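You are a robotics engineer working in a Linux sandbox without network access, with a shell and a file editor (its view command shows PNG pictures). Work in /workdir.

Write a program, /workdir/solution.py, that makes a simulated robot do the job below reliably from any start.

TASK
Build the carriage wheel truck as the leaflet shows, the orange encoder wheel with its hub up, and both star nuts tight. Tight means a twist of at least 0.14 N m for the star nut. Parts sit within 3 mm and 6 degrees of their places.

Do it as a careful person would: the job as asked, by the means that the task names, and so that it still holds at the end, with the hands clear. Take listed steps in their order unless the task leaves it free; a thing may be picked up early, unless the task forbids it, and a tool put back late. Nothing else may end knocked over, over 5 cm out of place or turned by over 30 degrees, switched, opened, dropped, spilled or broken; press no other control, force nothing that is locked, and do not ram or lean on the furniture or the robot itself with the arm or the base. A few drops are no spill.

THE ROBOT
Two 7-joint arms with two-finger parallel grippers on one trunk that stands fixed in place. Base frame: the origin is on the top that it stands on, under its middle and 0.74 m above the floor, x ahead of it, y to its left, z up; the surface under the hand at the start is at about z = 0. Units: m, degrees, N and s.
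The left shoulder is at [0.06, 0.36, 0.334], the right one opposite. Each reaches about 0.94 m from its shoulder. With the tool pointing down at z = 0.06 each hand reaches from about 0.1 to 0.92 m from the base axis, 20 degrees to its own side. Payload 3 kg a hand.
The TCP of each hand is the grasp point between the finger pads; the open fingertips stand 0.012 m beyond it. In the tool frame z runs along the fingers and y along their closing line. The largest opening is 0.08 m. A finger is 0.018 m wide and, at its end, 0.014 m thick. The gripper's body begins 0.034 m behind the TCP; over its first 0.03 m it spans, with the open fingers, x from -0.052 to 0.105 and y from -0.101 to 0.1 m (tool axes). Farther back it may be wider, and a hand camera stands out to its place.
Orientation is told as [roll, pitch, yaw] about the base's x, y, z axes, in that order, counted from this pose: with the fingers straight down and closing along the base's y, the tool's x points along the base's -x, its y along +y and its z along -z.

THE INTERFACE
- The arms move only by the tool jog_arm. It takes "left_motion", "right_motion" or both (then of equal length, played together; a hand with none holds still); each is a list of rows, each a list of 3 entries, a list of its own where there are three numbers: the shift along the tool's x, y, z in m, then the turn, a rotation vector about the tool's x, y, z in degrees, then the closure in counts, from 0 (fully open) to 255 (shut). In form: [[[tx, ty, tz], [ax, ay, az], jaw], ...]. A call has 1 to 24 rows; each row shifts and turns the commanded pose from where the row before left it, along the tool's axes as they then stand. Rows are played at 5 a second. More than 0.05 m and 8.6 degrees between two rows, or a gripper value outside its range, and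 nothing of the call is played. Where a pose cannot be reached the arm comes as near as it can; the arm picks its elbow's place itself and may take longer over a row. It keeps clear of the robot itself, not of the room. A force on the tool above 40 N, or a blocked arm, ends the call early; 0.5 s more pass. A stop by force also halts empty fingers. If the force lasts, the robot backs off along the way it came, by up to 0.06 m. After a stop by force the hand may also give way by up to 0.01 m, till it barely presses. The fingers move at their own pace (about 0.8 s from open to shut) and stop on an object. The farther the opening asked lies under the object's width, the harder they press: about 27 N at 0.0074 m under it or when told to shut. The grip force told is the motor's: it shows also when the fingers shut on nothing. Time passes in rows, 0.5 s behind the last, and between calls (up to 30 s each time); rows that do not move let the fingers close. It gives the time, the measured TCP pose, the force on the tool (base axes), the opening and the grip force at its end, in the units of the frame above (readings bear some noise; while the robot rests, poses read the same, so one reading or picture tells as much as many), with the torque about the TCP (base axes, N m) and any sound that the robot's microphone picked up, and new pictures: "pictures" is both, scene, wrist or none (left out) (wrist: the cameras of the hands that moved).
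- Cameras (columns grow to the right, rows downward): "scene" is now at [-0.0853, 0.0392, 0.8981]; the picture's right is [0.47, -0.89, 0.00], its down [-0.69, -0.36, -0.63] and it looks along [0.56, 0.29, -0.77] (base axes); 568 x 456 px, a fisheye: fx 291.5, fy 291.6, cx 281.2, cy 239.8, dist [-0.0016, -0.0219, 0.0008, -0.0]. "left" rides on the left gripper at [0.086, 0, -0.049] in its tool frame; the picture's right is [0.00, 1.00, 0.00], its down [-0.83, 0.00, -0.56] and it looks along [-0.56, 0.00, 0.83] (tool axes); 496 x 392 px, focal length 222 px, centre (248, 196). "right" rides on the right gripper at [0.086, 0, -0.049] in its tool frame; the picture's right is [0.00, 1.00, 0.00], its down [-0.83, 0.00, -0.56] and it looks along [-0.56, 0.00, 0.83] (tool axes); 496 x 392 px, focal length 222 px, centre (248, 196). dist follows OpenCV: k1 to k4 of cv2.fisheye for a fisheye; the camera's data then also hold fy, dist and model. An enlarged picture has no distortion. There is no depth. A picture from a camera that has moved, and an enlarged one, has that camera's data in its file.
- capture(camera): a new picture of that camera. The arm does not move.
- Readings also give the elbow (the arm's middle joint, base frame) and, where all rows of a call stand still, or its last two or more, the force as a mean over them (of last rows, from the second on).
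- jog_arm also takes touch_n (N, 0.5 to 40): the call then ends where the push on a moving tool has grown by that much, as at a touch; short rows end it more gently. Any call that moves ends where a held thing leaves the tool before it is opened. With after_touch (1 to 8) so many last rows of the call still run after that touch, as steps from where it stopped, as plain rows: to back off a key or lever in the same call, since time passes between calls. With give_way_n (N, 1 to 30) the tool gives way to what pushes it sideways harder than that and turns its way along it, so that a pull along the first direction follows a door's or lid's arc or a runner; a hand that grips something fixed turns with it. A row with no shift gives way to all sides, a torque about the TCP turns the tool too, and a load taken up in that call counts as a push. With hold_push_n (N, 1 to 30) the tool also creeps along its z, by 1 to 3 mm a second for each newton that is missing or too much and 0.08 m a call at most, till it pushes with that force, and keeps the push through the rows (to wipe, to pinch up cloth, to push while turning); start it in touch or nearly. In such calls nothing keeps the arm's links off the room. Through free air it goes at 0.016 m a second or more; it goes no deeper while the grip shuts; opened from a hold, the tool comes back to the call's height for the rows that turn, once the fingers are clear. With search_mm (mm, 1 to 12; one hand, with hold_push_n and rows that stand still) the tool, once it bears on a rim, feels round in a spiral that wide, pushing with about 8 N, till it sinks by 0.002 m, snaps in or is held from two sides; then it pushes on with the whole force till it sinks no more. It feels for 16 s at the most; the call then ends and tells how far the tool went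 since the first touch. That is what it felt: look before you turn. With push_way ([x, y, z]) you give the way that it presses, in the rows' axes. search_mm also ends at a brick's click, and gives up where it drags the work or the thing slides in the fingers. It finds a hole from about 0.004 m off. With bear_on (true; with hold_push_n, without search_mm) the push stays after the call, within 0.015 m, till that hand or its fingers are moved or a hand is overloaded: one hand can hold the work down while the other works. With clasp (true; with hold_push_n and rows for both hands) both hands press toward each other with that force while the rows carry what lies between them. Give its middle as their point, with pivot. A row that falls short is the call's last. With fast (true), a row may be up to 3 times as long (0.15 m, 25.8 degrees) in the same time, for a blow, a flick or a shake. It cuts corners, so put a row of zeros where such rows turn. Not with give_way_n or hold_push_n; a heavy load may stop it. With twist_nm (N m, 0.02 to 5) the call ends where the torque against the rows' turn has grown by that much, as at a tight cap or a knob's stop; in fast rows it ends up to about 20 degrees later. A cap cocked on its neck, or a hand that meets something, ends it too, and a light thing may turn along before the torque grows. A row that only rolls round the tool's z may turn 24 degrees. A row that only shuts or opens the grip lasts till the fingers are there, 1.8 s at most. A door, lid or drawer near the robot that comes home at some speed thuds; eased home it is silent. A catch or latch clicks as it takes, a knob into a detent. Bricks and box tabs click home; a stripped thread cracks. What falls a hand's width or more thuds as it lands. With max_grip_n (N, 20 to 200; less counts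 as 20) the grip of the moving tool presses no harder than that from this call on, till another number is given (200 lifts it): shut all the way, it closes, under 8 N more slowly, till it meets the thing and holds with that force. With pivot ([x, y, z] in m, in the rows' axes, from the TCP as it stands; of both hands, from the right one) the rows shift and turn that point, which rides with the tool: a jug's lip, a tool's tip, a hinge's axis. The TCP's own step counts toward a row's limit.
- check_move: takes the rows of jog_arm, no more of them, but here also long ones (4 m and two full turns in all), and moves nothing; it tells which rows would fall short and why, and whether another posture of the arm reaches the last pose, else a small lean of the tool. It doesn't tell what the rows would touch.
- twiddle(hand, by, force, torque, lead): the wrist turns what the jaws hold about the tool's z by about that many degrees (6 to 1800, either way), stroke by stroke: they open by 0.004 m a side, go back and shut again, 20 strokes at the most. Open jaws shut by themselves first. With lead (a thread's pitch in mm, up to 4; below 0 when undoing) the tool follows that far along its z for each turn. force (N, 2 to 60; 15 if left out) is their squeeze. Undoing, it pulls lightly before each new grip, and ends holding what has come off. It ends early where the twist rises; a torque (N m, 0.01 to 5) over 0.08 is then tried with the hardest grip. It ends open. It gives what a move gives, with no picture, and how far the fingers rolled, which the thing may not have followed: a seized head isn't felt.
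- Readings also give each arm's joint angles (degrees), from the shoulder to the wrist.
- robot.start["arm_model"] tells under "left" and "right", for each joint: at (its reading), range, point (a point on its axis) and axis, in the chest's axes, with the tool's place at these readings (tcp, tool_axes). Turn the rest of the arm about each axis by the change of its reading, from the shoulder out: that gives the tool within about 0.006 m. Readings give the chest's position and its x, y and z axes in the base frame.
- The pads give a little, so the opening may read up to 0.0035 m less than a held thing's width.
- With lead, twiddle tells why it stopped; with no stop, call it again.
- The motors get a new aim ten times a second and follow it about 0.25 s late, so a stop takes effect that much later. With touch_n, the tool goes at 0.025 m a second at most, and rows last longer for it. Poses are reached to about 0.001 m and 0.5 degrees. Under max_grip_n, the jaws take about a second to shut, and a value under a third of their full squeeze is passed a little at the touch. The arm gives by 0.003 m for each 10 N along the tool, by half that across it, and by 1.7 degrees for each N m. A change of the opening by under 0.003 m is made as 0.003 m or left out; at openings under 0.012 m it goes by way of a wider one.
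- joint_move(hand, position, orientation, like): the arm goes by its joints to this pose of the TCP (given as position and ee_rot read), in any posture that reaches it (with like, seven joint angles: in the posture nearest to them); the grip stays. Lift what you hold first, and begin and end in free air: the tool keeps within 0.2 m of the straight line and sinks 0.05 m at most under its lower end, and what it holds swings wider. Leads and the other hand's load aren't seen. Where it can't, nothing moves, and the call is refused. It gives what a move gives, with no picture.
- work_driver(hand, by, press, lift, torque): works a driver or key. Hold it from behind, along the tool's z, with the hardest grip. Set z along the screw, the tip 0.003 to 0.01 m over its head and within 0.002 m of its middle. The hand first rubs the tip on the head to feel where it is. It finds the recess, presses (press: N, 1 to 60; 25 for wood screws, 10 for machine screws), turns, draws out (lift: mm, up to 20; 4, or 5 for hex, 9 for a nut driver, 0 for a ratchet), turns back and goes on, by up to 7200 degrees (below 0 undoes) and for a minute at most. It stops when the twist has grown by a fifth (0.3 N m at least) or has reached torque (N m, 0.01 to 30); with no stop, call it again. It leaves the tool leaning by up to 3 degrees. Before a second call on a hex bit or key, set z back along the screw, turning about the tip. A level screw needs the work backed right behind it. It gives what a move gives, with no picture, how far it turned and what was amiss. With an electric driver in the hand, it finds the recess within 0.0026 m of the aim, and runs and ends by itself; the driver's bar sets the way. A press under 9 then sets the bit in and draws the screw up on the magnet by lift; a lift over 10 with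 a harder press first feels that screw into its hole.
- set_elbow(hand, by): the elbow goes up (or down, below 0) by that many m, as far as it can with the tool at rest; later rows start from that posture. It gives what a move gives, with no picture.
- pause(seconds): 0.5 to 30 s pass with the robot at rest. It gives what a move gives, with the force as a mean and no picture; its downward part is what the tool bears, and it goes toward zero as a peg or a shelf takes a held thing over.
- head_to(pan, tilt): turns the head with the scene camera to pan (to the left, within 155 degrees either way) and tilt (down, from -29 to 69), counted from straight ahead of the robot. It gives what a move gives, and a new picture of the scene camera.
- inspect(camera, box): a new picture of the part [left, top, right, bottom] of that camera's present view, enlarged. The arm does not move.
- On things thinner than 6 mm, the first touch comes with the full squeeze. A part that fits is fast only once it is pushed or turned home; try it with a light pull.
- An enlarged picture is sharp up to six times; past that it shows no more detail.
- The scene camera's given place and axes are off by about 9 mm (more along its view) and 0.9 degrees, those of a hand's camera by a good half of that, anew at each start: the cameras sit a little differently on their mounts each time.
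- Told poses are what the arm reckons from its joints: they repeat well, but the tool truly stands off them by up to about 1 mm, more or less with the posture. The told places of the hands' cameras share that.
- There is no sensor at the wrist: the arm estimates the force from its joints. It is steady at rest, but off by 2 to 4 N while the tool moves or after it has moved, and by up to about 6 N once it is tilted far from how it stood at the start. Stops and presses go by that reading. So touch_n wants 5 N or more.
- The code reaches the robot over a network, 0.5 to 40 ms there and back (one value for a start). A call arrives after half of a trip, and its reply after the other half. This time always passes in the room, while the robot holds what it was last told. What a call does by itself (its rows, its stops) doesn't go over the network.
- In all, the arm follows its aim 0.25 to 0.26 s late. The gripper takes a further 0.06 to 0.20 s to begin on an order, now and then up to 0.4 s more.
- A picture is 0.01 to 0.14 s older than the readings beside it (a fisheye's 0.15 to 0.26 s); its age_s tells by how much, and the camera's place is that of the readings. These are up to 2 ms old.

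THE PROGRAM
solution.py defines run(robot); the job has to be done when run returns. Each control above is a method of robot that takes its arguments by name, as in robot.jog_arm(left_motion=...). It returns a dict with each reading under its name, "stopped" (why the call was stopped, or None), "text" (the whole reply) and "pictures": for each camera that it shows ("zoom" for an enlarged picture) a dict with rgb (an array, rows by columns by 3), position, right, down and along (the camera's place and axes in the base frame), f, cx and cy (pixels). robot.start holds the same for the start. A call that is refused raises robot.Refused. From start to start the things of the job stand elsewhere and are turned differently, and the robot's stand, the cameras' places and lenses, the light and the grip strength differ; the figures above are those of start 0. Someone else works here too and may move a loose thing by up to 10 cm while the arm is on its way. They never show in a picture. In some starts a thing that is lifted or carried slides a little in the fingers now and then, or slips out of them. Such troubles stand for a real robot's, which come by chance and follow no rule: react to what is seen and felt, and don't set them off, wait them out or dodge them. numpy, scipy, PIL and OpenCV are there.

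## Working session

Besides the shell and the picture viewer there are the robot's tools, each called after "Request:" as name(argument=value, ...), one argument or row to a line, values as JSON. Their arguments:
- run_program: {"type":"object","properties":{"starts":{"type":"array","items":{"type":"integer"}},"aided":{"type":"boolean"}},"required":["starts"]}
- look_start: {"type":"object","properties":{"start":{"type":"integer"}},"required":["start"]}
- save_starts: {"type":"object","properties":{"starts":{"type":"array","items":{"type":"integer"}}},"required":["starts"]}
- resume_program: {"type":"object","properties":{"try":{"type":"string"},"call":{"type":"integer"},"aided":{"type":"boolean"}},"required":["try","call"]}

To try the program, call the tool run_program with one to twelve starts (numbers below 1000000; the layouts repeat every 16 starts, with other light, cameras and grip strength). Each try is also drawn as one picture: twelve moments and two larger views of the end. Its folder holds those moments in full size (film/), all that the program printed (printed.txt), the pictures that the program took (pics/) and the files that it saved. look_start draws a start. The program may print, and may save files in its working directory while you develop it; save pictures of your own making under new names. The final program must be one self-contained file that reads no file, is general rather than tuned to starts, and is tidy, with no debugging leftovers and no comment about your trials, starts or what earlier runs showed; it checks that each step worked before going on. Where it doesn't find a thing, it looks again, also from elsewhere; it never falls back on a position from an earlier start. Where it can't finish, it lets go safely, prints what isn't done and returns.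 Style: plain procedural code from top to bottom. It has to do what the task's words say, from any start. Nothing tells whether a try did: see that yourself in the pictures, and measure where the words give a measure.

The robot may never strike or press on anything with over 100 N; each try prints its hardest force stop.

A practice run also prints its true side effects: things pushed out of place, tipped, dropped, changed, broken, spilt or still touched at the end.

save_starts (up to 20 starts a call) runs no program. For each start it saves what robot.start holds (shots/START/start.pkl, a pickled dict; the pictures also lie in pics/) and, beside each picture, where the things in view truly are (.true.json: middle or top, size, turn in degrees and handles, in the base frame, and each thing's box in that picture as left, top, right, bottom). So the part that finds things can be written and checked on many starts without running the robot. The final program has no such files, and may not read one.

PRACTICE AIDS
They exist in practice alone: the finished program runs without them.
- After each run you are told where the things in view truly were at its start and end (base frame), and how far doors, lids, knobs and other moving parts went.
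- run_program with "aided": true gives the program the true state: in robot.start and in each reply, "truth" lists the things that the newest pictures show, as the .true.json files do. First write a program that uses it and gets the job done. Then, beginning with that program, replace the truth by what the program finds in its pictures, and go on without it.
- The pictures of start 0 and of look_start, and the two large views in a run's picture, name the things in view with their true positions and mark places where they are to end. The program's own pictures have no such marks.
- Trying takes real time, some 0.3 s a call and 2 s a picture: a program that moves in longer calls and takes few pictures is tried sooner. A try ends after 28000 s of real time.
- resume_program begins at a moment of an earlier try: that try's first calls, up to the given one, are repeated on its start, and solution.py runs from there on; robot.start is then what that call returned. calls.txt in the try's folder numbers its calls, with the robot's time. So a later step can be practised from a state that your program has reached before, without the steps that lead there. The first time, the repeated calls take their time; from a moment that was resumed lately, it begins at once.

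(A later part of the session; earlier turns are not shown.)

```bash
cd /workdir/dev; cat p4_find.py p5_arm.py p6_plan.py
```

```text
# ---------------------------------------------------------------- finding things in a top view

def top_view(views, x0, x1, y0, y1):
    """Views from one place laid flat on the table, a pixel to the millimetre. Rows run along x."""
    x, y = np.meshgrid(np.arange(x0, x1, 0.001), np.arange(y0, y1, 0.001), indexing="ij")
    points = np.stack([x, y, 0 * x + 0.01], -1)
    rgb, seen = np.zeros(points.shape, np.uint8), np.zeros(x.shape, bool)
    for view in views:
        pixels = project(view, points).astype(np.float32)
        shown = inside(view, pixels, 1) & ~hidden_by_fingers(view, points.reshape(-1, 3)).reshape(x.shape)
        shown &= np.hypot(x - view["place"][0], y - view["place"][1]) < 1.5 * view["place"][2]
        rgb[shown] = cv2.remap(view["rgb"], pixels - 0.5, None, cv2.INTER_LINEAR)[shown]
        seen |= shown
    logs = np.log(rgb.astype(np.float32) + 8)
    logs -= np.median(logs[seen], 0) if seen.any() else 0
    logs[~seen] = 0
    r, g, b = np.moveaxis(logs, -1, 0)
    return dict(corner=np.array([x0, y0]), eye=views[0]["place"], seen=seen,
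                light=(r + g + b) / 3, red=r - g, yellow=g - b)


def ring_mean(image, inner, outer):
    radius = np.hypot(*np.mgrid[-outer:outer + 1, -outer:outer + 1])
    kernel = ((radius >= inner) & (radius <= outer)).astype(np.float32)
    return cv2.filter2D(image, -1, kernel / kernel.sum(), borderType=cv2.BORDER_REPLICATE)


def shifted(image, distance, angle):
    """At each pixel, the image's value that far off in that direction."""
    shift = np.array([[1, 0, -distance * np.sin(np.radians(angle))], [0, 1, -distance * np.cos(np.radians(angle))]])
    return cv2.warpAffine(image, shift, image.shape[::-1], borderMode=cv2.BORDER_REPLICATE)


def round_about(image, radius, patch=5):
    """Eight samples on a circle round each pixel, in rising order."""
    smooth = cv2.blur(image, (patch, patch))
    return np.sort([shifted(smooth, radius, angle) for angle in range(0, 360, 45)], 0)


def likeness(top, kind):
    """How much each pixel looks like the middle of a round part. 1 is just enough."""
    light, red, yellow = top["light"], top["red"], top["yellow"]
    if kind == "encoder":
        return (ring_mean(red, 0, 16) - np.maximum(0, round_about(red, 36)[5])) / 0.4
    if kind == "wheel":
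        face = round_about(light, 17, 3)[1]
        return np.minimum((face - ring_mean(light, 0, 9)) / 0.25, (face - round_about(light, 37)[5]) / 0.12)
    if kind == "nut":
        return (ring_mean(-light - np.abs(red) - np.abs(yellow), 0, 13) + round_about(light, 26)[1]) / 0.35
    brass = yellow - np.maximum(0, 1.5 * (red - 0.6 * yellow)) - np.maximum(0, -2 * red)
    return (ring_mean(brass, 0, 9) - np.maximum(0, round_about(yellow * (red > -0.15), 22)[5])) / 0.25


def find_parts(top):
    """Everything that looks like a part, each kind with the likeliest first."""
    found, free = [], top["seen"].astype(np.float32)

    def take_peaks(kind, score, radius, yaws):
        for _ in range(12):
            row, column = np.unravel_index((score * free).argmax(), score.shape)
            if score[row, column] * free[row, column] < 1:
                break
            found.append(dict(kind=kind, place=at(top["corner"] + np.array([row, column]) / 1000, 0.0),
                              yaw=yaws[row, column], score=score[row, column]))
            cv2.circle(free, (int(column), int(row)), radius, 0, -1)

    yaws = np.zeros(free.shape)
    for kind, radius in (("encoder", 30), ("wheel", 34), ("nut", 24), ("spacer", 16)):
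        take_peaks(kind, likeness(top, kind), radius, yaws)
    hole = free * cv2.dilate(round_about(top["light"], 8, 3)[1] - ring_mean(top["light"], 0, 3), np.ones((3, 3)))
    best = np.zeros(free.shape)
    for yaw in range(180):
        three = np.minimum(hole, np.minimum(shifted(hole, 80, yaw), shifted(hole, -80, yaw))) / 0.3
        yaws[three > best] = yaw
        best = np.maximum(best, three)
    take_peaks("bar", best, 100, yaws)
    return found


def find_plates(top):
    """Places and yaws of green patches of the plate's size."""
    green = cv2.morphologyEx((cv2.blur(top["red"], (3, 3)) < -0.2).astype(np.uint8), cv2.MORPH_OPEN, np.ones((3, 3)))
    green = cv2.morphologyEx(green, cv2.MORPH_CLOSE, cv2.getStructuringElement(cv2.MORPH_ELLIPSE, (41, 41)))
    found = []
    for outline in cv2.findContours(green, cv2.RETR_EXTERNAL, cv2.CHAIN_APPROX_SIMPLE)[0]:
        corners = cv2.boxPoints(cv2.minAreaRect(outline))[:, ::-1] / 1000
        short, long = sorted(np.diff(corners[:3], axis=0), key=np.linalg.norm)
        if 0.215 < np.linalg.norm(long) < 0.27 and 0.065 < np.linalg.norm(short) < 0.105:
            found.append((at(top["corner"] + corners.mean(0), 0.0), bearing(long)))
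    return found


def find_leaflet(top):
    """The middle of the leaflet's lower edge and the way that it faces away: a long step up to white paper."""
    light = cv2.resize(top["light"], None, fx=0.5, fy=0.5, interpolation=cv2.INTER_AREA)
    middle = np.array(light.shape[::-1]) / 2
    best = 0.6, None
    for yaw in range(-40, 41):
        spin = cv2.getRotationMatrix2D(tuple(middle), -yaw, 1)
        level = cv2.warpAffine(light, spin, light.shape[::-1], borderMode=cv2.BORDER_REPLICATE)
        step = np.minimum(level[14:] - level[:-14], level[10:-4] - level[6:-8]) / 0.2
        score = cv2.blur(step.clip(-1, 1), (210, 1), borderType=cv2.BORDER_CONSTANT)
        row, column = np.unravel_index(score.argmax(), score.shape)
        if score.max() > best[0]:
            pixel = cv2.invertAffineTransform(spin) @ [column, row + 7, 1]
            best = score.max(), (at(top["corner"] + pixel[::-1] / 500, 0.0), yaw)
    return best[1]


def behind_leaflet(leaflet, eye, place):
    """Whether the leaflet's face hides a place on the table from an eye."""
    if leaflet is None:
        return False
    axes = turn([0, 0, leaflet[1]]) @ turn([0, 20, 0])
    eye, place = (eye - leaflet[0]) @ axes, (place - leaflet[0]) @ axes
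    if place[0] < -0.005 or eye[0] > 0:
        return False
    return abs(eye[1] + (place[1] - eye[1]) * eye[0] / (eye[0] - place[0])) < 0.225


# ---------------------------------------------------------------- moving the arms
# A pose is [x, y, z, yaw, lean]. The yaw is not wrapped, so it also tells how far the wrist is wound.

SIDE = {"left": 1, "right": -1}
TRAVEL_Z = 0.12
ARMS = {}
WORLD = {}


class Trouble(Exception):
    """Something did not work and has to be tried anew."""


def pose_of(place, yaw, lean=0.0):
    return np.array([*place, yaw, lean], float)


def raised(pose, z=TRAVEL_Z):
    return pose_of(at(pose, z), *pose[3:])


def backed(pose, distance):
    """The pose that far back along the fingers."""
    return pose_of(pose[:3] - distance * tool_axes(*pose[3:])[:, 2], *pose[3:])


def heading(hand, place):
    """The direction from an arm's base to a place."""
    return bearing((place[0] - 0.06, place[1] - 0.36 * SIDE[hand]))


def wound(hand, place, yaw):
    """About the angle of the last joint."""
    return SIDE[hand] * (yaw - heading(hand, place))


def note(reply):
    for hand, arm in ARMS.items():
        place = np.array(reply[hand + "_position"])
        axes = Rotation.from_euler("xyz", reply[hand + "_ee_rot"], degrees=True).as_matrix() @ TOOL_DOWN
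        rough_yaw = heading(hand, place) + SIDE[hand] * reply[hand + "_joint angles"][6]
        yaw = rough_yaw + wrap(bearing(axes[:, 1]) - 90 - rough_yaw)
        arm.update(place=place, axes=axes, opening=reply[hand + "_width"],
                   pose=pose_of(place, yaw, np.degrees(np.arctan2(axes[2, 0], -axes[2, 2]))))
    return reply


def settle(robot):
    note(robot.pause(seconds=0.5))


def steps(start, goals, shift, angle):
    """Poses on the way through some goals, no farther apart than this."""
    poses = []
    for goal in goals:
        way = goal - start
        count = int(max(1, np.ceil(np.linalg.norm(way[:3]) / shift), np.ceil(np.linalg.norm(way[3:]) / angle)))
        poses += [start + way * (i + 1) / count for i in range(count)]
        start = goal
    return poses


def rows_through(hand, poses):
    place, axes, rows = ARMS[hand]["place"], ARMS[hand]["axes"], []
    for pose in poses:
        goal = tool_axes(*pose[3:])
        rows.append([((pose[:3] - place) @ axes).tolist(), turn_vector(axes.T @ goal).tolist(), ARMS[hand]["jaw"]])
        place, axes = pose[:3], goal
    return rows


def jog(robot, hand, rows, **options):
    """Plays rows. Tells whether they ran to their end."""
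    reply = note(robot.jog_arm(**{hand + "_motion": rows}, **options))
    return not reply["stopped"] and "stopped in row" not in reply["text"]


def move(robot, hand, *goals):
    for goal in goals:
        poses = steps(ARMS[hand]["pose"], [goal], 0.04, 7.5)
        for i in range(0, len(poses), 24):
            if not jog(robot, hand, rows_through(hand, poses[i:i + 24])):
                raise Trouble("a move was stopped")
        miss = ARMS[hand]["pose"] - goal
        if np.linalg.norm(miss[:3]) > 0.008 or np.abs(miss[3:]).max() > 3:
            raise Trouble("the arm fell short")


def shift(robot, hand, way, **options):
    """Shifts the tool without turning it. Tells whether it went all the way."""
    arm = ARMS[hand]
    count = int(np.clip(np.ceil(np.linalg.norm(way) / 0.004), 1, 24))
    return jog(robot, hand, [[(np.asarray(way) @ arm["axes"] / count).tolist(), [0, 0, 0], arm["jaw"]]] * count, **options)


def aim(robot, hand, point, target, tolerance):
    """Brings a point of the tool over a target by small corrections."""
    arm = ARMS[hand]
    for _ in range(8):
        miss = target - arm["place"] - arm["axes"] @ point
        if np.hypot(*miss[:2]) < tolerance and abs(miss[2]) < 0.0012:
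            break
        shift(robot, hand, 0.65 * miss)
        settle(robot)


def set_jaws(robot, hand, opening):
    ARMS[hand]["jaw"] = int(round(255 * (1 - min(opening, 0.08) / 0.08)))
    jog(robot, hand, [[[0, 0, 0], [0, 0, 0], ARMS[hand]["jaw"]]])


def hub(hand, z, yaw=None, lean=0.0):
    """A pose in the open middle of the table."""
    place = (0.36, 0.12 * SIDE[hand], z)
    return pose_of(place, heading(hand, place) if yaw is None else yaw, lean)


def park_pose(hand):
    return pose_of((0.33, 0.7 * SIDE[hand], 0.42), 45 * SIDE[hand])


def park(robot, hand):
    """Takes an arm to its side of the table, out of the head camera's view."""
    if not ARMS[hand]["parked"]:
        way = find_way(robot, hand, [hub(hand, 0.3)])
        move(robot, hand, *(way or [raised(ARMS[hand]["pose"], 0.3), hub(hand, 0.3)]), park_pose(hand))
        ARMS[hand]["parked"] = True


def use(robot, hand):
    """Makes this the working arm."""
    for other in ARMS:
        if other != hand:
            park(robot, other)
    if ARMS[hand]["parked"]:
        ARMS[hand]["parked"] = False
        move(robot, hand, hub(hand, 0.3))
    if not ARMS[hand]["calibrated"]:
        calibrate(robot, hand)


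# ---------------------------------------------------------------- the hand cameras

CAMERA_PLACE = np.array([0.086, 0.0, -0.049])
CAMERA_AXES = turn([0, -34.25, 0]) @ turn([0, 0, 90])


def hand_view(robot, hand, points=None, margin=8):
    """A picture from a hand camera, enlarged round some points if any are given."""
    arm = ARMS[hand]
    camera = dict(place=arm["place"] + arm["axes"] @ arm["mount"][0], axes=arm["axes"] @ arm["mount"][1])
    if points is None:
        picture = robot.capture(camera=hand)["pictures"][hand]
    else:
        pixels, size = project({**arm["lens"], **camera}, points), np.array(arm["lens"]["rgb"].shape[1::-1])
        low, high = (pixels.min(0) - margin).clip(0, size), (pixels.max(0) + margin).clip(0, size)
        half = size / 2 * np.clip(((high - low) / size).max(), 1 / 6, 1)
        middle = np.clip((low + high) / 2, half, size - half)
        box = [int(round(edge)) for edge in (*(middle - half), *(middle + half))]
        picture = robot.inspect(camera=hand, box=box)["pictures"]["zoom"]
    return dict({key: picture[key] for key in ("rgb", "f", "cx", "cy")}, **camera,
                tool=(arm["place"], arm["axes"], arm["opening"]))


def calibrate(robot, hand):
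    """Finds how the camera truly sits on the hand, from where it sees the finger pads."""
    arm = ARMS[hand]
    set_jaws(robot, hand, 0.08)

    def sight(sides, margin):
        pads = np.vstack([box_corners(0.0095, 0.006, -0.007, 0.012) + [0, side * (arm["opening"] / 2 + 0.005), 0]
                          for side in sides])
        view = hand_view(robot, hand, pads @ arm["axes"].T + arm["place"], margin)
        del view["tool"]
        return dict(view, place=CAMERA_PLACE, axes=CAMERA_AXES), pad_model(arm["opening"])

    for attempt in range(4):
        settle(robot)
        arm["mount"], spread = (CAMERA_PLACE, CAMERA_AXES), [0.005] * 3 + [0.6] * 3
        both = sight((-1, 1), 45)
        depths = [(-CAMERA_PLACE * k, np.eye(3)) for k in np.arange(-0.22, 0.23, 0.02)]
        place, axes, _ = fit_pose([both], *slide_onto_edges(*both, depths, 60), spread, (8, 5, 3))
        arm["mount"] = axes.T @ (CAMERA_PLACE - place), axes.T @ CAMERA_AXES
        place, axes, share = fit_pose([sight((-1,), 6), sight((1,), 6)], place, np.eye(3), spread, (15, 8, 4, 3))
        arm["mount"] = axes.T @ (CAMERA_PLACE - place), axes.T @ CAMERA_AXES
        if share > 0.9 - 0.1 * attempt:
            arm["calibrated"] = True
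            return
        move(robot, hand, hub(hand, 0.3, heading(hand, arm["place"]) - SIDE[hand] * (45 + 45 * attempt), 15))
    raise Trouble("the finger pads were not seen")


# ---------------------------------------------------------------- keeping clear of things

def pillar(xy, radius, top):
    """Points on the top and the side of an upright cylinder."""
    rings = [(r, top) for r in np.arange(radius, 0, -0.008)] + [(radius, z) for z in np.arange(top, 0, -0.012)[1:]]
    return np.vstack([arc_edge(r, z, "", count=max(6, int(r / 0.0012)), centre=xy)[0] for r, z in rings])


def sheet(place, axes, half_x, half_y, spacing=0.009):
    x, y = np.meshgrid(*[np.linspace(-half, half, int(2 * half / spacing) + 2) for half in (half_x, half_y)])
    return place + np.stack([x.ravel(), y.ravel()], 1) @ axes[:, :2].T


def part_points(kind, place, yaw):
    shape = KINDS[kind]
    if kind == "bar":
        return sheet(place + shape["height"] * UP, turn([0, 0, yaw]), *shape["half"])
    return pillar(place, shape["half"][0], place[2] + shape["height"])


def seat_place(seat):
    """Where the underside of a part belongs."""
    place, yaw = WORLD["plate"]
    return place + turn([0, 0, yaw]) @ [seat["stud"] * STUD_OFFSET, 0, seat["z"]]


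def obstacles(but=None):
    """Points on everything that stands on the table."""
    points = [pillar((0, 0), 0.05, 0.06), sheet(np.array([0.015, 0, 0.1]), np.eye(3), 0.05, 0.025)]
    points += [part_points(part["kind"], part["place"], part["yaw"]) for part in WORLD["loose"] if part is not but]
    if WORLD["leaflet"] is not None:
        edge, axes = WORLD["leaflet"][0], turn([0, 0, WORLD["leaflet"][1]])
        for slope in (-1, 1):
            middle = edge + axes @ [0.092 + 0.052 * slope, 0, 0.135]
            points.append(sheet(middle, axes @ turn([0, 70 * slope, 0]), 0.145, 0.22, 0.014))
    if WORLD["plate"] is not None:
        place, yaw = WORLD["plate"]
        points.append(sheet(place + PLATE_TOP * UP, turn([0, 0, yaw]), 0.12, 0.04))
        points += [pillar(seat_place(dict(stud=stud, z=0)), 0.004, STUD_TOP if stud else PIN_TOP) for stud in (-1, 0, 1)]
        points += [part_points(seat["kind"], seat_place(seat), yaw) for seat in WORLD["seats"] if seat["filled"]]
    return np.vstack(points)


def hand_boxes(opening):
    """Low and high corners, in the tool frame, of boxes round the fingers, body, camera and wrist."""
    y = opening / 2
    return np.array([[[-0.010, y, -0.008], [0.010, y + 0.013, 0.012]], [[-0.010, -y - 0.013, -0.008], [0.010, -y, 0.012]],
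                     [[-0.012, y, -0.036], [0.012, y + 0.026, -0.008]], [[-0.012, -y - 0.026, -0.036], [0.012, -y, -0.008]],
                     [[-0.028, -0.105, -0.17], [0.028, 0.105, -0.034]], [[-0.055, -0.022, -0.10], [0.108, 0.022, -0.044]],
                     [[-0.055, -0.055, -0.30], [0.055, 0.055, -0.10]]])


def gap(points, boxes):
    outside = np.maximum(0, np.maximum(boxes[:, None, 0] - points, points - boxes[:, None, 1]))
    return np.sqrt((outside ** 2).sum(-1).min(initial=1.0))


def clearance(poses, opening, points, held=None):
    """The least distance from the hand, and from what it holds, to the points."""
    boxes, least = hand_boxes(opening), 1.0
    for pose in poses:
        near = (points[np.hypot(*(points[:, :2] - pose[:2]).T) < 0.25] - pose[:3]) @ tool_axes(*pose[3:])
        least = min(least, gap(near, boxes))
        if held:
            corners = kind_corners(held["kind"], 0, np.eye(3))
            least = min(least, gap((near - held["place"]) @ held["axes"], corners[None, [0, -1]]))
    return least


def strain(hand, pose):
    """How awkward a pose is for an arm: 0 is easy, infinity is out of reach."""
    fingers = tool_axes(*pose[3:])[:, 2]
    flange = pose[:3] - 0.21 * fingers - [0.06, 0.36 * SIDE[hand], 0.333]
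    wrist = np.hypot(flange @ fingers, np.linalg.norm(np.cross(flange, fingers)) - 0.088)
    angle = wound(hand, pose, pose[3])
    if not (0.16 < wrist < 0.68 and -200 < angle < 110):
        return np.inf
    crowding = max(0, 0.3 - apart(pose, (0.06, -0.36 * SIDE[hand])))
    return 40 * max(0, 0.215 - wrist) + 15 * crowding + wrist + ((angle + 25) / 130) ** 2 + pose[4] / 20


def find_way(robot, hand, goals):
    """A clear way to the first goal from which the arm can go on through the others, or None."""
    arm, goal = ARMS[hand], goals[0]
    start, points = arm["pose"], obstacles()

    def middle(pose):
        return hub(hand, max(TRAVEL_Z, goal[2]), pose[3] - heading(hand, pose) + hub(hand, 0)[3], pose[4])

    for way in ([goal], [middle(goal), goal], [middle(start), middle(goal), goal]):
        if clearance(steps(start, way, 0.02, 10), arm["opening"], points, arm["held"]) > 0.005:
            rows = rows_through(hand, steps(start, way + goals[1:], 1.0, 45))
            try:
                text = robot.check_move(**{hand + "_motion": rows})["text"]
            except robot.Refused:
                continue
            if "short" not in text:
                return way
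            if "no clear posture" in text:
                break
    return None


def rank(hand, options, opening, points):
    """Cost and poses of the options whose poses are clear of the points, the best first."""
    ranked = []
    for poses in options:
        cost = max(strain(hand, pose) for pose in poses)
        if cost < np.inf:
            room = clearance(steps(poses[0], poses, 0.025, 15), opening, points)
            if room > 0.002:
                ranked.append((cost + 2 * max(0, 1 - room / 0.025) ** 2 + 4 * max(0, 1 - room / 0.01), poses))
    return sorted(ranked, key=lambda option: option[0])


def go_to_best(robot, hand, ranked):
    """Goes to the first pose of the best option that the arm can follow. Returns that option, or None."""
    ranked = list(ranked)
    for _ in range(min(len(ranked), 50)):
        _, poses = ranked.pop(0)
        way = find_way(robot, hand, poses)
        if way:
            move(robot, hand, *way)
            return poses
        ranked = sorted(((cost + (np.abs(other[-1][3:] - poses[-1][3:]) < [25, 8]).all(), other)
                         for cost, other in ranked), key=lambda option: option[0])
    return None


def yaws_at(hand, place, period=None, phase=0.0):
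    """The yaws that the wrist allows at a place: every 15 degrees, or those that repeat a phase."""
    middle = heading(hand, place) - 45 * SIDE[hand]
    if period is None:
        return middle + np.arange(-150, 151, 15)
    first = middle + wrap(phase - middle, period)
    return [yaw for yaw in first + period * np.arange(-1, 2) if abs(yaw - middle) < 156]
```

```bash
cd /workdir/dev; cat p7_look.py; cat x_log.py mkd.sh
```

```text
# ---------------------------------------------------------------- looking for things

def take_stock(top):
    """Replaces what is known of the loose parts by what a top view shows."""
    sure = cv2.erode(top["seen"].astype(np.uint8), np.ones((41, 41)), borderValue=0)

    def covered(part):
        ends = [-0.08, 0, 0.08] if part["kind"] == "bar" else [0]
        pixels = (((part["place"] + np.outer(ends, turn([0, 0, part["yaw"]])[:, 0]))[:, :2] - top["corner"]) * 1000).astype(int)
        return ((pixels >= 0) & (pixels < sure.shape)).all() and sure[tuple(pixels.T)].all()

    def mounted(part):
        for seat in WORLD["seats"]:
            if seat["filled"] and seat["kind"] == part["kind"]:
                middle = seat_place(seat) + KINDS[seat["kind"]]["height"] * UP
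                if apart(part["place"], middle + (middle - top["eye"]) * (middle[2] - 0.01) / (top["eye"] - middle)[2]) < 0.025:
                    return True
        return False

    found = [part for part in find_parts(top) if part["place"][0] > -0.02 and not mounted(part)
             and not behind_leaflet(WORLD["leaflet"], top["eye"], part["place"])]
    WORLD["loose"] = found + [old for old in WORLD["loose"] if not covered(old) and not any(
        new["kind"] == old["kind"] and apart(new["place"], old["place"]) < 0.02 for new in found)]
    return found


def survey(robot):
    """Looks over the whole table with the head camera."""
    for hand in ARMS:
        park(robot, hand)

    def head_view(picture):
        return dict({key: picture[key] for key in ("rgb", "f", "cx", "cy", "dist") if key in picture},
                    place=np.array(picture["position"]) + WORLD["head error"],
                    axes=np.array([picture["right"], picture["down"], picture["along"]]).T)

    whole, views = head_view(note(robot.head_to(pan=0, tilt=66))["pictures"]["scene"]), []
    for xs in ((-0.08, 0.3), (0.24, 0.66)):
        for ys in ((-0.6, -0.16), (-0.22, 0.22), (0.16, 0.6)):
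            pixels = project(whole, [(x, y, 0) for x in xs for y in ys]).clip(0, whole["rgb"].shape[1::-1])
            box = [int(edge) for edge in (*pixels.min(0), *pixels.max(0))]
            views.append(head_view(robot.inspect(camera="scene", box=box)["pictures"]["zoom"]))
    top = top_view(views, -0.06, 0.68, -0.58, 0.58)
    WORLD["leaflet"] = find_leaflet(top) or WORLD["leaflet"]
    for place, yaw in find_plates(top):
        if not behind_leaflet(WORLD["leaflet"], top["eye"], place):
            move_plate(place, yaw, 0.012)
    take_stock(top)


def move_plate(place, yaw, tolerance=0.0):
    """Notes where the plate is, keeping the names of its ends."""
    if WORLD["plate"] is None:
        WORLD["plate"] = place, yaw
    else:
        old_place, old_yaw = WORLD["plate"]
        if apart(place, old_place) + 0.002 * abs(wrap(yaw - old_yaw, 180)) >= tolerance:
            WORLD["plate"] = place, old_yaw + wrap(yaw - old_yaw, 180)


def look_about(robot, wanted):
    """Looks from above with the hand cameras, also where the arms hide the table from the head."""
    for x, y in ((0.34, 0.47), (0.34, -0.47), (0.2, -0.1), (0.2, 0.1), (0.42, 0.25), (0.42, -0.25)):
        hand = "left" if y > 0 else "right"
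        use(robot, hand)
        options = [[pose_of((x, y, z), yaw, lean)] for z in (0.22, 0.3) for lean in (15, 30) for yaw in yaws_at(hand, (x, y))]
        if go_to_best(robot, hand, rank(hand, options, 0.08, obstacles())):
            settle(robot)
            top = top_view([hand_view(robot, hand)], max(-0.06, x - 0.3), x + 0.3, max(-0.6, y - 0.3), min(0.6, y + 0.3))
            if wanted == "plate":
                for place, yaw in find_plates(top):
                    if not behind_leaflet(WORLD["leaflet"], top["eye"], place):
                        return move_plate(place, yaw)
            elif any(part["kind"] == wanted for part in take_stock(top)):
                return


def plate_views(hand):
    """Poses with the camera over the plate, and the whole plate in its picture."""
    place, plate_yaw = WORLD["plate"]
    options = []
    for skew, lean, z in [(s, lean, z) for s in (0, -20, 20, -45, 45) for lean in (0, 15, 30) for z in (0.135, 0.17)]:
        for yaw in yaws_at(hand, place, 180, plate_yaw + 90 + skew):
            axes = tool_axes(yaw, lean)
            eye = place - turn([0, 0, yaw])[:, 0] * (0.033 - 0.002 * lean)
            pose = pose_of(at(eye - axes @ ARMS[hand]["mount"][0], z), yaw, lean)
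            options.append((strain(hand, pose) + abs(skew) / 15 + 10 * z, [pose]))
    return sorted((option for option in options if option[0] < np.inf), key=lambda option: option[0])


def see_plate(robot, hand):
    """Goes over the plate and measures where it is."""
    for _ in range(4):
        if not go_to_best(robot, hand, plate_views(hand)):
            raise Trouble("the plate is out of reach")
        settle(robot)
        old, yaw = WORLD["plate"]
        view = hand_view(robot, hand, box_corners(0.125, 0.045, 0, 0.014) @ turn([0, 0, yaw]).T + old, 12)
        patches = find_plates(top_view([view], old[0] - 0.2, old[0] + 0.2, old[1] - 0.2, old[1] + 0.2))
        for place, yaw in [(old, yaw)] + patches:
            place, axes, _ = fit_pose([(view, plate_model(rough=True))], place, turn([0, 0, yaw]),
                                      [0.01, 0.01, 1e-5, 1e-4, 1e-4, 3], (20, 8))
            place, axes, _ = fit_pose([(view, plate_model())], at(place, 0.0), axes,
                                      [0.005, 0.005, 0.001, 1e-4, 1e-4, 2], (6, 3, 3))
            if min(edge_share(view, plate_model(ends, not ends), place, axes) for ends in (True, False)) > 0.35:
                move_plate(place, bearing(axes[:, 0]))
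                if apart(place, old) < 0.012:
                    return
                break
        else:
            patches = patches or find_plates(top_view([hand_view(robot, hand)], 0, 0.6, old[1] - 0.3, old[1] + 0.3))
            patches = [patch for patch in patches if apart(patch[0], old) < 0.15]
            if patches:
                move_plate(*patches[0])
            else:
                search_plate(robot, hand)
    raise Trouble("the plate could not be measured")


def search_plate(robot, hand):
    """Looks for the plate from higher up."""
    old = WORLD["plate"][0]
    options = [[pose_of(at(old, 0.3), yaw, 15)] for yaw in yaws_at(hand, old)]
    if go_to_best(robot, hand, rank(hand, options, 0.08, obstacles())):
        settle(robot)
        top = top_view([hand_view(robot, hand)], old[0] - 0.26, old[0] + 0.26, old[1] - 0.26, old[1] + 0.26)
        for place, yaw in find_plates(top):
            if not behind_leaflet(WORLD["leaflet"], top["eye"], place):
                move_plate(place, yaw)


def fit_upright(view, kind, place, yaw, reach, spread=(0.003, 0.003, 0.0004), heights=(0.0,)):
    """Place, yaw and edge share of an upright part near a given place. reach is how far off it may be."""
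    model = KINDS[kind]["model"]
    spins = {"nut": np.arange(0, 51, 5.7), "bar": np.arange(-3, 3.1, 0.5)}.get(kind, [0]) if reach > 0.002 else [0]
    pixels = reach * view["f"] / np.linalg.norm(place - view["place"])
    trials = [(place + z * UP, turn([0, 0, yaw + spin])) for spin in spins for z in heights]
    start, axes = slide_onto_edges(view, model, trials, int(np.clip(pixels, 4, 90)))
    z = min((place[2] + z for z in heights), key=lambda z: abs(z - start[2])) if len(heights) > 1 else place[2]
    start = view["place"] + (start - view["place"]) * (z - view["place"][2]) / (start - view["place"])[2]
    place, axes, share = fit_pose([(view, model)], start, axes, [*spread, 1e-4, 1e-4, 4], (12, 6, 3, 3))
    return place, bearing(axes[:, 0]), share


def see_part(robot, hand, part, reach):
    """Measures a loose part. Tells whether it is there."""
    corners = kind_corners(part["kind"], part["place"], turn([0, 0, part["yaw"]]))
    view = hand_view(robot, hand, corners, 6 + 1000 * reach)
    place, yaw, share = fit_upright(view, part["kind"], at(part["place"], 0.0), part["yaw"], reach)
    if share > 0.45:
        part.update(place=place, yaw=yaw)
    return share > 0.45


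def see_held(robot, hand):
    """Measures how the part sits in the fingers. Tells whether that could be made out."""
    arm, held = ARMS[hand], ARMS[hand]["held"]
    check_grip(hand)
    shape = KINDS[held["kind"]]
    corners = kind_corners(held["kind"], held["place"], held["axes"])
    view = hand_view(robot, hand, corners @ arm["axes"].T + arm["place"], 12)
    view.update(place=arm["mount"][0], axes=arm["mount"][1], tool=(np.zeros(3), np.eye(3), arm["opening"]))
    sight, middle = (view, shape["model"]), (0, 0, shape["height"] / 2)
    spin = 3 if held["kind"] == "nut" else 0.5
    place, axes, share = fit_pose([sight], held["place"], held["axes"], [0.0005, 0.001, 0.0005, 0.1, 0.5, spin], (8, 4, 3), middle)
    if share < 0.8 * held["share"]:
        centre = held["place"] + held["axes"] @ middle
        trials = [(centre + depth * (centre - view["place"]) - turn([0, tilt, 0]) @ held["axes"] @ middle,
                   turn([0, tilt, 0]) @ held["axes"]) for tilt in range(-24, 25, 3) for depth in np.arange(-0.06, 0.1, 0.02)]
        slid = fit_pose([sight], *slide_onto_edges(*sight, trials, 70), [0.002, 0.001, 0.002, 0.1, 3, spin], (10, 6, 3, 3), middle)
        place, axes, share = max((place, axes, share), slid, key=lambda fit: fit[2])
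    if share > 0.4:
        held.update(place=place, axes=axes, share=share)
    return share > 0.4


def check_grip(hand):
    arm = ARMS[hand]
    if abs(arm["opening"] + 0.001 - KINDS[arm["held"]["kind"]]["width"]) > 0.004:
        raise Trouble(f"the {arm['held']['kind']} is not in the fingers")


def upright_lean(held):
    """The lean of the tool at which the held part is upright."""
    return np.degrees(np.arctan2(held["axes"][0, 2], -held["axes"][2, 2]))


def see_seat(robot, hand, seat):
    """How far above its seat a part is on its stud, or None if it is not there."""
    place, yaw = seat_place(seat), WORLD["plate"][1]
    corners = kind_corners(seat["kind"], place, turn([0, 0, yaw]))
    view = hand_view(robot, hand, np.vstack([corners, corners + (STUD_TOP - seat["z"]) * UP]), 6)
    spins = np.arange(0, 51, 8.5) if seat["kind"] == "nut" else [0]
    fits = [fit_pose([(view, KINDS[seat["kind"]]["model"])], place + z * UP, turn([0, 0, yaw + spin]),
                     [0.0004, 0.0004, 0.001, 0.3, 0.3, 4], (6, 3))
            for z in np.arange(0, STUD_TOP - seat["z"] + 0.002, 0.002) for spin in spins]
    best, _, share = max(fits, key=lambda fit: fit[2] - 2 * (fit[0][2] - place[2]))
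    return best[2] - place[2] if share > 0.35 else None


import pickle,functools,traceback,time,builtins,re
np.set_printoptions(suppress=True,precision=2,linewidth=220)
LOG=[];CTX=[];DBG=[];ST=dict(t=0,checks=0,truth=[],calls=0)
def dbg(*a): DBG.append('%6.1f '%ST['t']+'  '*len(CTX)+' '.join(str(x) for x in a))
def print(*a): dbg('>>>',*a); builtins.print('%.0f'%ST['t'],*a)
def _ctx(name,after=None,quiet=False):
    f=globals()[name]
    def g(*a,**k):
        if not quiet: dbg(name,*[x if isinstance(x,str) else (x.get('kind'),x.get('stud','')) for x in a if isinstance(x,(str,dict)) and (isinstance(x,str) or 'kind' in x)])
        CTX.append(name)
        try: r=f(*a,**k)
        finally: CTX.pop()
        if after: after(r,*a,**k)
        return r
    globals()[name]=g
def _pose(p): return '[%.1f %.1f %.1f y%.1f l%.1f]'%(*(p[:3]*1000),*p[3:])
_note=note
def note(r):
    ST['t']=r.get('time_s',ST['t']);ST['truth']=r.get('truth') or ST['truth']
    ex=[l for l in r['text'].split('\n') if l and not l.startswith(('left_','right_','chest','head pan','time_s','truth')) and 'joints allow' not in l and 'picture' not in l]
    r2=_note(r)
    if ex or r.get('stopped'):
        dbg('!!',r.get('stopped') if r.get('stopped') and not any(r['stopped'] in e for e in ex) else '',[e[:230].replace("; the commanded pose now lies on the row's line, as far along as the tool got",'') for e in ex],[(_pose(a['pose']),a['opening'],r[h+'_force']) for h,a in ARMS.items() if not a['parked']])
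    ST['last']=r
    return r2
_hv=hand_view
def hand_view(robot,hand,*a,**k):
    v=_hv(robot,hand,*a,**k);arm=ARMS[hand]
    LOG.append(dict(v,tag='/'.join(CTX[-2:]),h=hand,t=ST['t'],mount=arm['mount'],held=arm['held'] and dict(arm['held']),plate=WORLD['plate'],fits=[]));v['id']=len(LOG)-1
    return v
_fp=fit_pose
def fit_pose(sights,*a,**k):
    r=_fp(sights,*a,**k)
    if 'id' in sights[0][0]: LOG[sights[0][0]['id']]['fits'].append(r)
    return r
def _sh(): return 'v%d sh %s'%(len(LOG)-1,' '.join('%.2f'%f[2] for f in LOG[-1]['fits'][-2:]))
for n in ('survey','look_about','pick','put_on','put_down','recover','tighten','search_plate','let_go','thread_on'): _ctx(n)
_ctx('take_stock',lambda r,*a:dbg('stock',len(LOG)-1,' '.join('%s(%.0f,%.0f)%.1f'%(p['kind'][:3],*(p['place'][:2]*1000),p['score']) for p in r)),True)
_ctx('calibrate',lambda r,rb,h:dbg('calibrated',h,(ARMS[h]['mount'][0]-CAMERA_PLACE)*1000,turn_vector(ARMS[h]['mount'][1]@CAMERA_AXES.T),_sh()),True)
_ctx('see_plate',lambda r,rb,h:dbg('plate',h,WORLD['plate'][0]*1000,'%.2f'%WORLD['plate'][1],_sh()),True)
_ctx('see_part',lambda r,rb,h,p,*a:dbg('part',r,p['kind'],p['place']*1000,'%.1f'%p['yaw'],_sh()),True)
_ctx('see_held',lambda r,rb,h:dbg('held',r,ARMS[h]['held']['place']*1000,'lean %.1f'%upright_lean(ARMS[h]['held']),'skew %.2f'%bearing(tool_axes(0,upright_lean(ARMS[h]['held']))@ARMS[h]['held']['axes'][:,0]),'w',ARMS[h]['opening'],_sh()),True)
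_ctx('see_seat',lambda r,rb,h,s:dbg('seat',s['kind'],None if r is None else '%.2f'%(r*1000),'v%d sh %.2f'%(len(LOG)-1,max(f[2] for f in LOG[-1]['fits']))),True)
_ctx('go_to_best',lambda r,rb,h,k:dbg('goto',h,r and _pose(r[-1]),'of',len(k),'checks',ST['checks']),True)
_ctx('aim',lambda r,rb,h,p,t,tol:dbg('aim',(ARMS[h]['place']+ARMS[h]['axes']@p-t)*1000),True)
class _R:
    def __init__(s,r): s.r=r;s.start=r.start;s.Refused=r.Refused
    def __getattr__(s,n):
        f=getattr(s.r,n)
        def g(**k):
            r=f(**k);ST['calls']+=1
            if n=='check_move':
                ST['checks']+=1
                if 'short' in r['text'] and VERBOSE: dbg('chk',r['text'][:230])
            return r
        return g
VERBOSE=False
_run=run
def run(robot):
    t0=time.time()
    try: _run(_R(robot))
    except Exception: DBG.append(traceback.format_exc());raise
    finally:
        builtins.print('real %.0f cpu %.0f pics %d checks %d calls %d'%(time.time()-t0,time.process_time(),len(LOG),ST['checks'],ST['calls']))
        for v in LOG: v['rgb']=cv2.imencode('.jpg',v['rgb'],[1,97,cv2.IMWRITE_JPEG_SAMPLING_FACTOR,cv2.IMWRITE_JPEG_SAMPLING_FACTOR_444])[1]
        pickle.dump(LOG,open('log.pkl','wb'));open('dbg.txt','w').write('\n'.join(DBG)+'\n')
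#!/bin/bash
cd /workdir/dev; cat p1_head.py p2_geom.py p3_fit.py p3m_models.py p4_find.py p5_arm.py p6_plan.py p7_look.py p8_job.py > prod.py; cat prod.py x_log.py "$@" > ../solution.py; python3 -m pyflakes prod.py 2>/dev/null; python3 -c "import ast;ast.parse(open('/workdir/solution.py').read())"; wc -l prod.py
```

```bash
cd /workdir/dev; cat p8_job.py; cat ov.py lm.py
```

```text
# ---------------------------------------------------------------- picking and placing

def grasp_height(kind, lean):
    """The TCP's height over a part's underside, with the fingertips just clear."""
    return KINDS[kind]["shelf"] + 0.002 + 0.012 * np.cos(np.radians(lean)) + 0.009 * abs(np.sin(np.radians(lean)))


def open_width(kind):
    return KINDS[kind]["width"] + 0.012


def grasp_options(hand, part, seat):
    """Ranked ways to take a part: above it, where it is measured, and round it."""
    kind, options = part["kind"], []
    for lean in (0, 15, 30, 45):
        if (hand, lean) not in seat["barred"]:
            for yaw in yaws_at(hand, part["place"], 180 if kind == "bar" else None, part["yaw"]):
                grasp = pose_of(at(part["place"], grasp_height(kind, lean)), yaw, lean)
                options.append([raised(backed(grasp, 0.06)), backed(grasp, 0.06), grasp])
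    return rank(hand, options, open_width(kind), obstacles(but=part))


def likely_parts(kind):
    """The loose parts of a kind, no more of them than are still wanted."""
    wanted = sum(seat["kind"] == kind and not seat["filled"] for seat in WORLD["seats"])
    return sorted((part for part in WORLD["loose"] if part["kind"] == kind), key=lambda part: -part["score"])[:wanted]


def go_over_part(robot, seat):
    """Takes a hand over a part for this seat. Returns the hand, the part and the poses that take it."""
    if not likely_parts(seat["kind"]):
        survey(robot)
    if not likely_parts(seat["kind"]):
        look_about(robot, seat["kind"])
    choices = []
    for part in likely_parts(seat["kind"]):
        for hand in ARMS:
            ranked = grasp_options(hand, part, seat)
            if ranked:
                choices.append((ranked[0][0] + 0.3 * ARMS[hand]["parked"] + part.get("misses", 0), hand, part, ranked))
    for _, hand, part, ranked in sorted(choices, key=lambda choice: choice[0]):
        use(robot, hand)
        set_jaws(robot, hand, open_width(part["kind"]))
        poses = go_to_best(robot, hand, ranked)
        if poses:
            return hand, part, poses
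    WORLD["loose"] = [part for part in WORLD["loose"] if part["kind"] != seat["kind"]]
    seat["barred"].clear()
    raise Trouble(f"no {seat['kind']} was found in reach")


def pick(robot, seat):
    """Picks up a part for this seat. Returns the hand that holds it."""
    kind = seat["kind"]
    for _ in range(4):
        hand, part, (above, near, grasp) = go_over_part(robot, seat)
        settle(robot)
        x, y, span = *part["place"][:2], 0.16 if kind == "bar" else 0.12
        found = take_stock(top_view([hand_view(robot, hand)], x - span, x + span, y - span, y + span))
        part = min((new for new in found if new["kind"] == kind), default=part, key=lambda new: apart(new["place"], grasp))
        if apart(part["place"], grasp) < 0.02:
            if not see_part(robot, hand, part, 0.01):
                WORLD["loose"] = [other for other in WORLD["loose"] if other is not part]
                continue
            yaw = grasp[3] + wrap(part["yaw"] - grasp[3], 180) * (kind == "bar")
            grasp = pose_of(at(part["place"], grasp[2]), yaw, grasp[4])
            if rank(hand, [[backed(grasp, 0.06), grasp]], open_width(kind), obstacles(but=part)):
                break
    else:
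        raise Trouble(f"no {kind} was where it had been seen")
    arm = ARMS[hand]
    move(robot, hand, backed(grasp, 0.06))
    move(robot, hand, backed(grasp, 0.035))
    settle(robot)
    if not see_part(robot, hand, part, 0.003):
        raise Trouble(f"the {kind} is no longer there")
    offset = (grasp[2] * UP - 0.035 * tool_axes(*grasp[3:])[:, 2])
    aim(robot, hand, np.zeros(3), part["place"] + offset, 0.0006)
    shift(robot, hand, part["place"] + grasp[2] * UP - arm["place"], touch_n=9)
    if arm["place"][2] > part["place"][2] + grasp[2] + 0.003:
        raise Trouble(f"the fingers met something over the {kind}")
    set_jaws(robot, hand, 0.0)
    settle(robot)
    WORLD["loose"] = [other for other in WORLD["loose"] if other is not part]
    spin = arm["pose"][3] + wrap(part["yaw"] - arm["pose"][3], 180) * (kind != "bar") if kind != "nut" else part["yaw"]
    arm["held"] = dict(kind=kind, place=(part["place"] - arm["place"]) @ arm["axes"] * [1, 0, 1],
                       axes=arm["axes"].T @ turn([0, 0, spin]), share=0.6)
    if not see_held(robot, hand):
        raise Trouble(f"the {kind} is not gripped as it should be")
    away = part["place"] / np.linalg.norm(part["place"]) * (0.025 if kind == "bar" and apart(grasp, (0, 0)) < 0.2 else 0)
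    move(robot, hand, pose_of(backed(grasp, 0.03)[:3] + away, *grasp[3:]), pose_of(above[:3] + away, *above[3:]))
    return hand


def holding_pose(held, place, yaw):
    """The pose that holds the part upright with its underside at a place."""
    lean = upright_lean(held)
    return pose_of(place - tool_axes(yaw, lean) @ held["place"], yaw, lean)


def seat_options(hand, seat):
    """Ranked ways to put the held part on: above the stud, and as far down as the hand's body lets it go."""
    held, place = ARMS[hand]["held"], seat_place(seat)
    skew = bearing(tool_axes(0, upright_lean(held)) @ held["axes"][:, 0])
    options = []
    for yaw in yaws_at(hand, place, 180 if seat["kind"] == "bar" else None, WORLD["plate"][1] - skew):
        down = holding_pose(held, place, yaw)
        options.append([raised(down), raised(down, max(down[2], STUD_TOP - 0.029))])
    return rank(hand, options, ARMS[hand]["opening"] + 0.006, obstacles())


def thread_on(robot, hand, seat):
    """Brings the held part down over its stud. Tells whether it went on."""
    arm, held = ARMS[hand], ARMS[hand]["held"]
    options = seat_options(hand, seat)
    poses = go_to_best(robot, hand, options)
    if not poses:
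        seat["barred"].add((hand, int(round(upright_lean(held) / 15)) * 15))
        raise Trouble("the stud is out of reach with this grip")
    tip = seat_place(dict(seat, z=PIN_TOP if seat["kind"] == "encoder" else STUD_TOP))
    for _ in range(3):
        yaw = poses[0][3]
        if seat["kind"] == "bar":
            yaw += wrap(WORLD["plate"][1] - bearing(tool_axes(yaw, upright_lean(held)) @ held["axes"][:, 0]), 180)
        before = held["place"], upright_lean(held)
        move(robot, hand, holding_pose(held, tip + 0.008 * UP, yaw))
        settle(robot)
        if not see_held(robot, hand):
            raise Trouble(f"the {seat['kind']} has slid too far in the fingers")
        if np.linalg.norm(held["place"] - before[0]) < 0.002 and abs(upright_lean(held) - before[1]) < 1.5:
            break
    if seat["kind"] == "bar":
        level_bar(robot, hand)
    aim(robot, hand, held["place"], tip + 0.003 * UP, 0.00025)

    def underside():
        return (arm["place"] + arm["axes"] @ held["place"])[2]

    lowest = max(poses[1][2] - 0.002, STUD_TOP - 0.03)
    shift(robot, hand, (lowest - arm["place"][2]) * UP, touch_n=10)
    check_grip(hand)
    if underside() > tip[2] - 0.004:
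        jog(robot, hand, [[[0, 0, 0], [0, 0, 0], arm["jaw"]]] * 2, hold_push_n=8, search_mm=3,
            push_way=(-UP @ arm["axes"]).tolist())
        check_grip(hand)
    return underside() < tip[2] - 0.004


def level_bar(robot, hand):
    """Turns the held bar level and along the plate by small corrections."""
    arm = ARMS[hand]
    for _ in range(5):
        along = arm["axes"] @ arm["held"]["axes"][:, 0]
        miss = wrap(WORLD["plate"][1] - bearing(along), 180) * UP + np.degrees(along[2]) * np.cross(UP, along)
        if abs(miss[2]) < 0.2 and np.hypot(*miss[:2]) < 0.6:
            break
        jog(robot, hand, [[[0, 0, 0], (0.7 * np.clip(miss, -4, 4) @ arm["axes"]).tolist(), arm["jaw"]]])
        settle(robot)


def let_go(robot, hand):
    """Opens the fingers a little and rises."""
    arm = ARMS[hand]
    set_jaws(robot, hand, KINDS[arm["held"]["kind"]]["width"] + 0.008)
    arm["held"] = None
    move(robot, hand, raised(arm["pose"]))


def put_on(robot, hand, seat):
    """Puts the held part on its stud and sees that it is there."""
    for _ in range(3):
        see_plate(robot, hand)
        if not see_held(robot, hand):
            raise Trouble(f"the {seat['kind']} has slid too far in the fingers")
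        if thread_on(robot, hand, seat):
            break
        move(robot, hand, raised(ARMS[hand]["pose"]))
    else:
        raise Trouble(f"the {seat['kind']} does not go on")
    let_go(robot, hand)
    seat["filled"] = True


def put_down(robot, hand):
    """Stands the held part on a free spot of the table."""
    arm, held, points = ARMS[hand], ARMS[hand]["held"], obstacles()
    size = KINDS[held["kind"]]["half"][0]
    spots = [np.array([x, y, 0]) for x in np.arange(0.15, 0.5, 0.03) for y in np.arange(-0.3, 0.31, 0.03)]
    spots.sort(key=lambda spot: apart(spot, (0.33, 0.05 * SIDE[hand])) * 0.25
               - min(0.08, np.hypot(*(points[:, :2] - spot[:2]).T).min() - size))
    for spot in spots[:12]:
        options = [holding_pose(held, spot, yaw) for yaw in yaws_at(hand, spot)]
        options = [[raised(pose), pose] for pose in options if clearance([pose], 0.08, points, held) > 0.008]
        poses = go_to_best(robot, hand, rank(hand, options, open_width(held["kind"]), points))
        if poses:
            move(robot, hand, raised(poses[1], poses[1][2] + 0.02))
            shift(robot, hand, -0.026 * UP, touch_n=7)
            WORLD["loose"].append(dict(kind=held["kind"], place=spot, score=2.0, yaw=bearing(arm["axes"] @ held["axes"][:, 0])))
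            return let_go(robot, hand)
    raise Trouble("there is no free spot")


def recover(robot):
    """After trouble: nothing in the fingers, and the hands above everything."""
    for hand, arm in ARMS.items():
        if not arm["parked"]:
            held = arm["held"]
            on_table = held and (arm["place"] + arm["axes"] @ held["place"])[2] < 0.004
            if held and (on_table or arm["opening"] < 0.004):
                set_jaws(robot, hand, open_width(held["kind"]))
                arm["held"] = None
            if arm["place"][2] < TRAVEL_Z - 0.005:
                move(robot, hand, raised(backed(arm["pose"], 0.06 * (arm["place"][2] < 0.04))))
            if arm["held"]:
                put_down(robot, hand)


# ---------------------------------------------------------------- the nuts

def tighten(robot, seat):
    """Runs a nut down its stud until it is tight."""
    def options(hand):
        place = seat_place(seat)
        poses = [pose_of(place + grasp_height("nut", 0) * UP, yaw) for yaw in yaws_at(hand, place)]
        return rank(hand, [[raised(pose), pose] for pose in poses], open_width("nut"), obstacles())

    for hand in sorted(ARMS, key=lambda hand: min([cost for cost, _ in options(hand)] + [99]) + 0.3 * ARMS[hand]["parked"]):
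        use(robot, hand)
        set_jaws(robot, hand, open_width("nut"))
        see_plate(robot, hand)
        height = see_seat(robot, hand, seat)
        if height is None:
            seat["filled"] = False
            raise Trouble("the nut is not on its stud")
        poses = go_to_best(robot, hand, options(hand))
        if poses:
            break
    else:
        raise Trouble("the nut is out of reach")
    arm, seated = ARMS[hand], poses[1]
    move(robot, hand, raised(seated, seated[2] + height + 0.02))
    settle(robot)
    aim(robot, hand, np.zeros(3), seated[:3] + (height + 0.018) * UP, 0.0004)
    if not shift(robot, hand, -0.018 * UP, touch_n=9):
        raise Trouble("the fingers met something over the nut")
    stop = None
    while not stop and arm["place"][2] > seated[2] - 0.002:
        stop = note(robot.twiddle(hand=hand, by=720, force=15, torque=0.2, lead=PITCH_MM))["stopped"]
    set_jaws(robot, hand, open_width("nut"))
    move(robot, hand, raised(arm["pose"]))
    see_plate(robot, hand)
    height = see_seat(robot, hand, seat)
    if height is None or height > 0.002:
        raise Trouble("the nut is not down")
    seat["tight"] = True


# ---------------------------------------------------------------- the job

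def begin(robot):
    """Parks the arms, finds the things, and corrects the head camera's findings by the plate."""
    for hand in SIDE:
        ARMS[hand] = dict(jaw=0, held=None, parked=False, calibrated=False, mount=(CAMERA_PLACE, CAMERA_AXES),
                          lens=robot.start["pictures"][hand])
    stack = [("spacer", 0.014), ("wheel", 0.024), ("spacer", 0.042)]
    seats = [(kind, stud, z) for kind, z in stack for stud in (-1, 1)]
    seats += [("encoder", 0, 0.026), ("bar", 0, 0.052), ("nut", -1, 0.062), ("nut", 1, 0.062)]
    WORLD.update({"plate": None, "leaflet": None, "loose": [], "head error": np.zeros(3),
                  "seats": [dict(kind=kind, stud=stud, z=z, filled=False, tight=False, barred=set()) for kind, stud, z in seats]})
    note(robot.start)
    for hand in sorted(ARMS, key=lambda hand: -SIDE[hand] * ARMS[hand]["place"][1]):
        high = raised(ARMS[hand]["pose"], 0.4)
        move(robot, hand, high, pose_of((min(high[0], 0.5), *high[1:3]), *high[3:]), park_pose(hand))
        ARMS[hand]["parked"] = True
    survey(robot)
    if WORLD["plate"] is None:
        look_about(robot, "plate")
    if WORLD["plate"] is None:
        raise Trouble("the plate was not found")
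    rough = WORLD["plate"][0]
    hand = "left" if rough[1] > 0 else "right"
    use(robot, hand)
    see_plate(robot, hand)
    error = at(WORLD["plate"][0] - rough, 0.0)
    if np.linalg.norm(error) < 0.04:
        WORLD["head error"] = error
        WORLD["leaflet"] = WORLD["leaflet"] and (WORLD["leaflet"][0] + error, WORLD["leaflet"][1])
        for part in WORLD["loose"]:
            part["place"] = part["place"] + error


def fill(robot, seat):
    """One step of the leaflet."""
    if not seat["filled"]:
        hand = pick(robot, seat)
        put_on(robot, hand, seat)
        if seat["kind"] != "nut":
            see_plate(robot, hand)
            height = see_seat(robot, hand, seat)
            if height is None:
                seat["filled"] = False
                raise Trouble(f"the {seat['kind']} is not on its stud")
    if seat["kind"] == "nut":
        tighten(robot, seat)


def run(robot):
    begin(robot)
    for seat in WORLD["seats"]:
        for attempt in range(8):
            try:
                if attempt:
                    recover(robot)
                fill(robot, seat)
                print(f"{seat['kind']} is on")
                break
            except Trouble as trouble:
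                print(f"{seat['kind']}: {trouble}")
        else:
            print("not done")
            return
    for hand in ARMS:
        park(robot, hand)
    print("done")
exec(open('/workdir/dev/p1_head.py').read());exec(open('/workdir/dev/p2_geom.py').read());exec(open('/workdir/dev/p3_fit.py').read())
exec(open('/workdir/dev/p3m_models.py').read())
from lm import *
np.set_printoptions(suppress=True,precision=2,linewidth=200)
def overlay(v,model,p,ax,s=1.5,reach=4):
    im=cv2.resize(v['rgb'],None,fx=s,fy=s,interpolation=cv2.INTER_CUBIC)
    for _,px,n,c in drawn_edges(v,model,p,ax):
        for q in px: cv2.circle(im,(int(q[0]*s*16-8),int(q[1]*s*16-8)),12,(255,0,0),-1,cv2.LINE_AA,4)
    return im
import sys,glob,pickle,numpy as np,cv2
def grid(ims,cols,size=None,out='/workdir/pics/m.png'):
    size=size or 496
    hh=int(size*392/496)
    rows=(len(ims)+cols-1)//cols
    G=np.zeros((hh*rows,size*cols,3),np.uint8)
    for i,a in enumerate(ims):
        s=min(size/a.shape[1],hh/a.shape[0]); a=cv2.resize(a,None,fx=s,fy=s,interpolation=cv2.INTER_AREA)
        G[hh*(i//cols):,size*(i%cols):][:a.shape[0],:a.shape[1]]=a
    cv2.imwrite(out,G[...,::-1])
def load(run,start):
    return pickle.load(open(f'/workdir/runs/{run:03d}_start{start}/log.pkl','rb'))
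```

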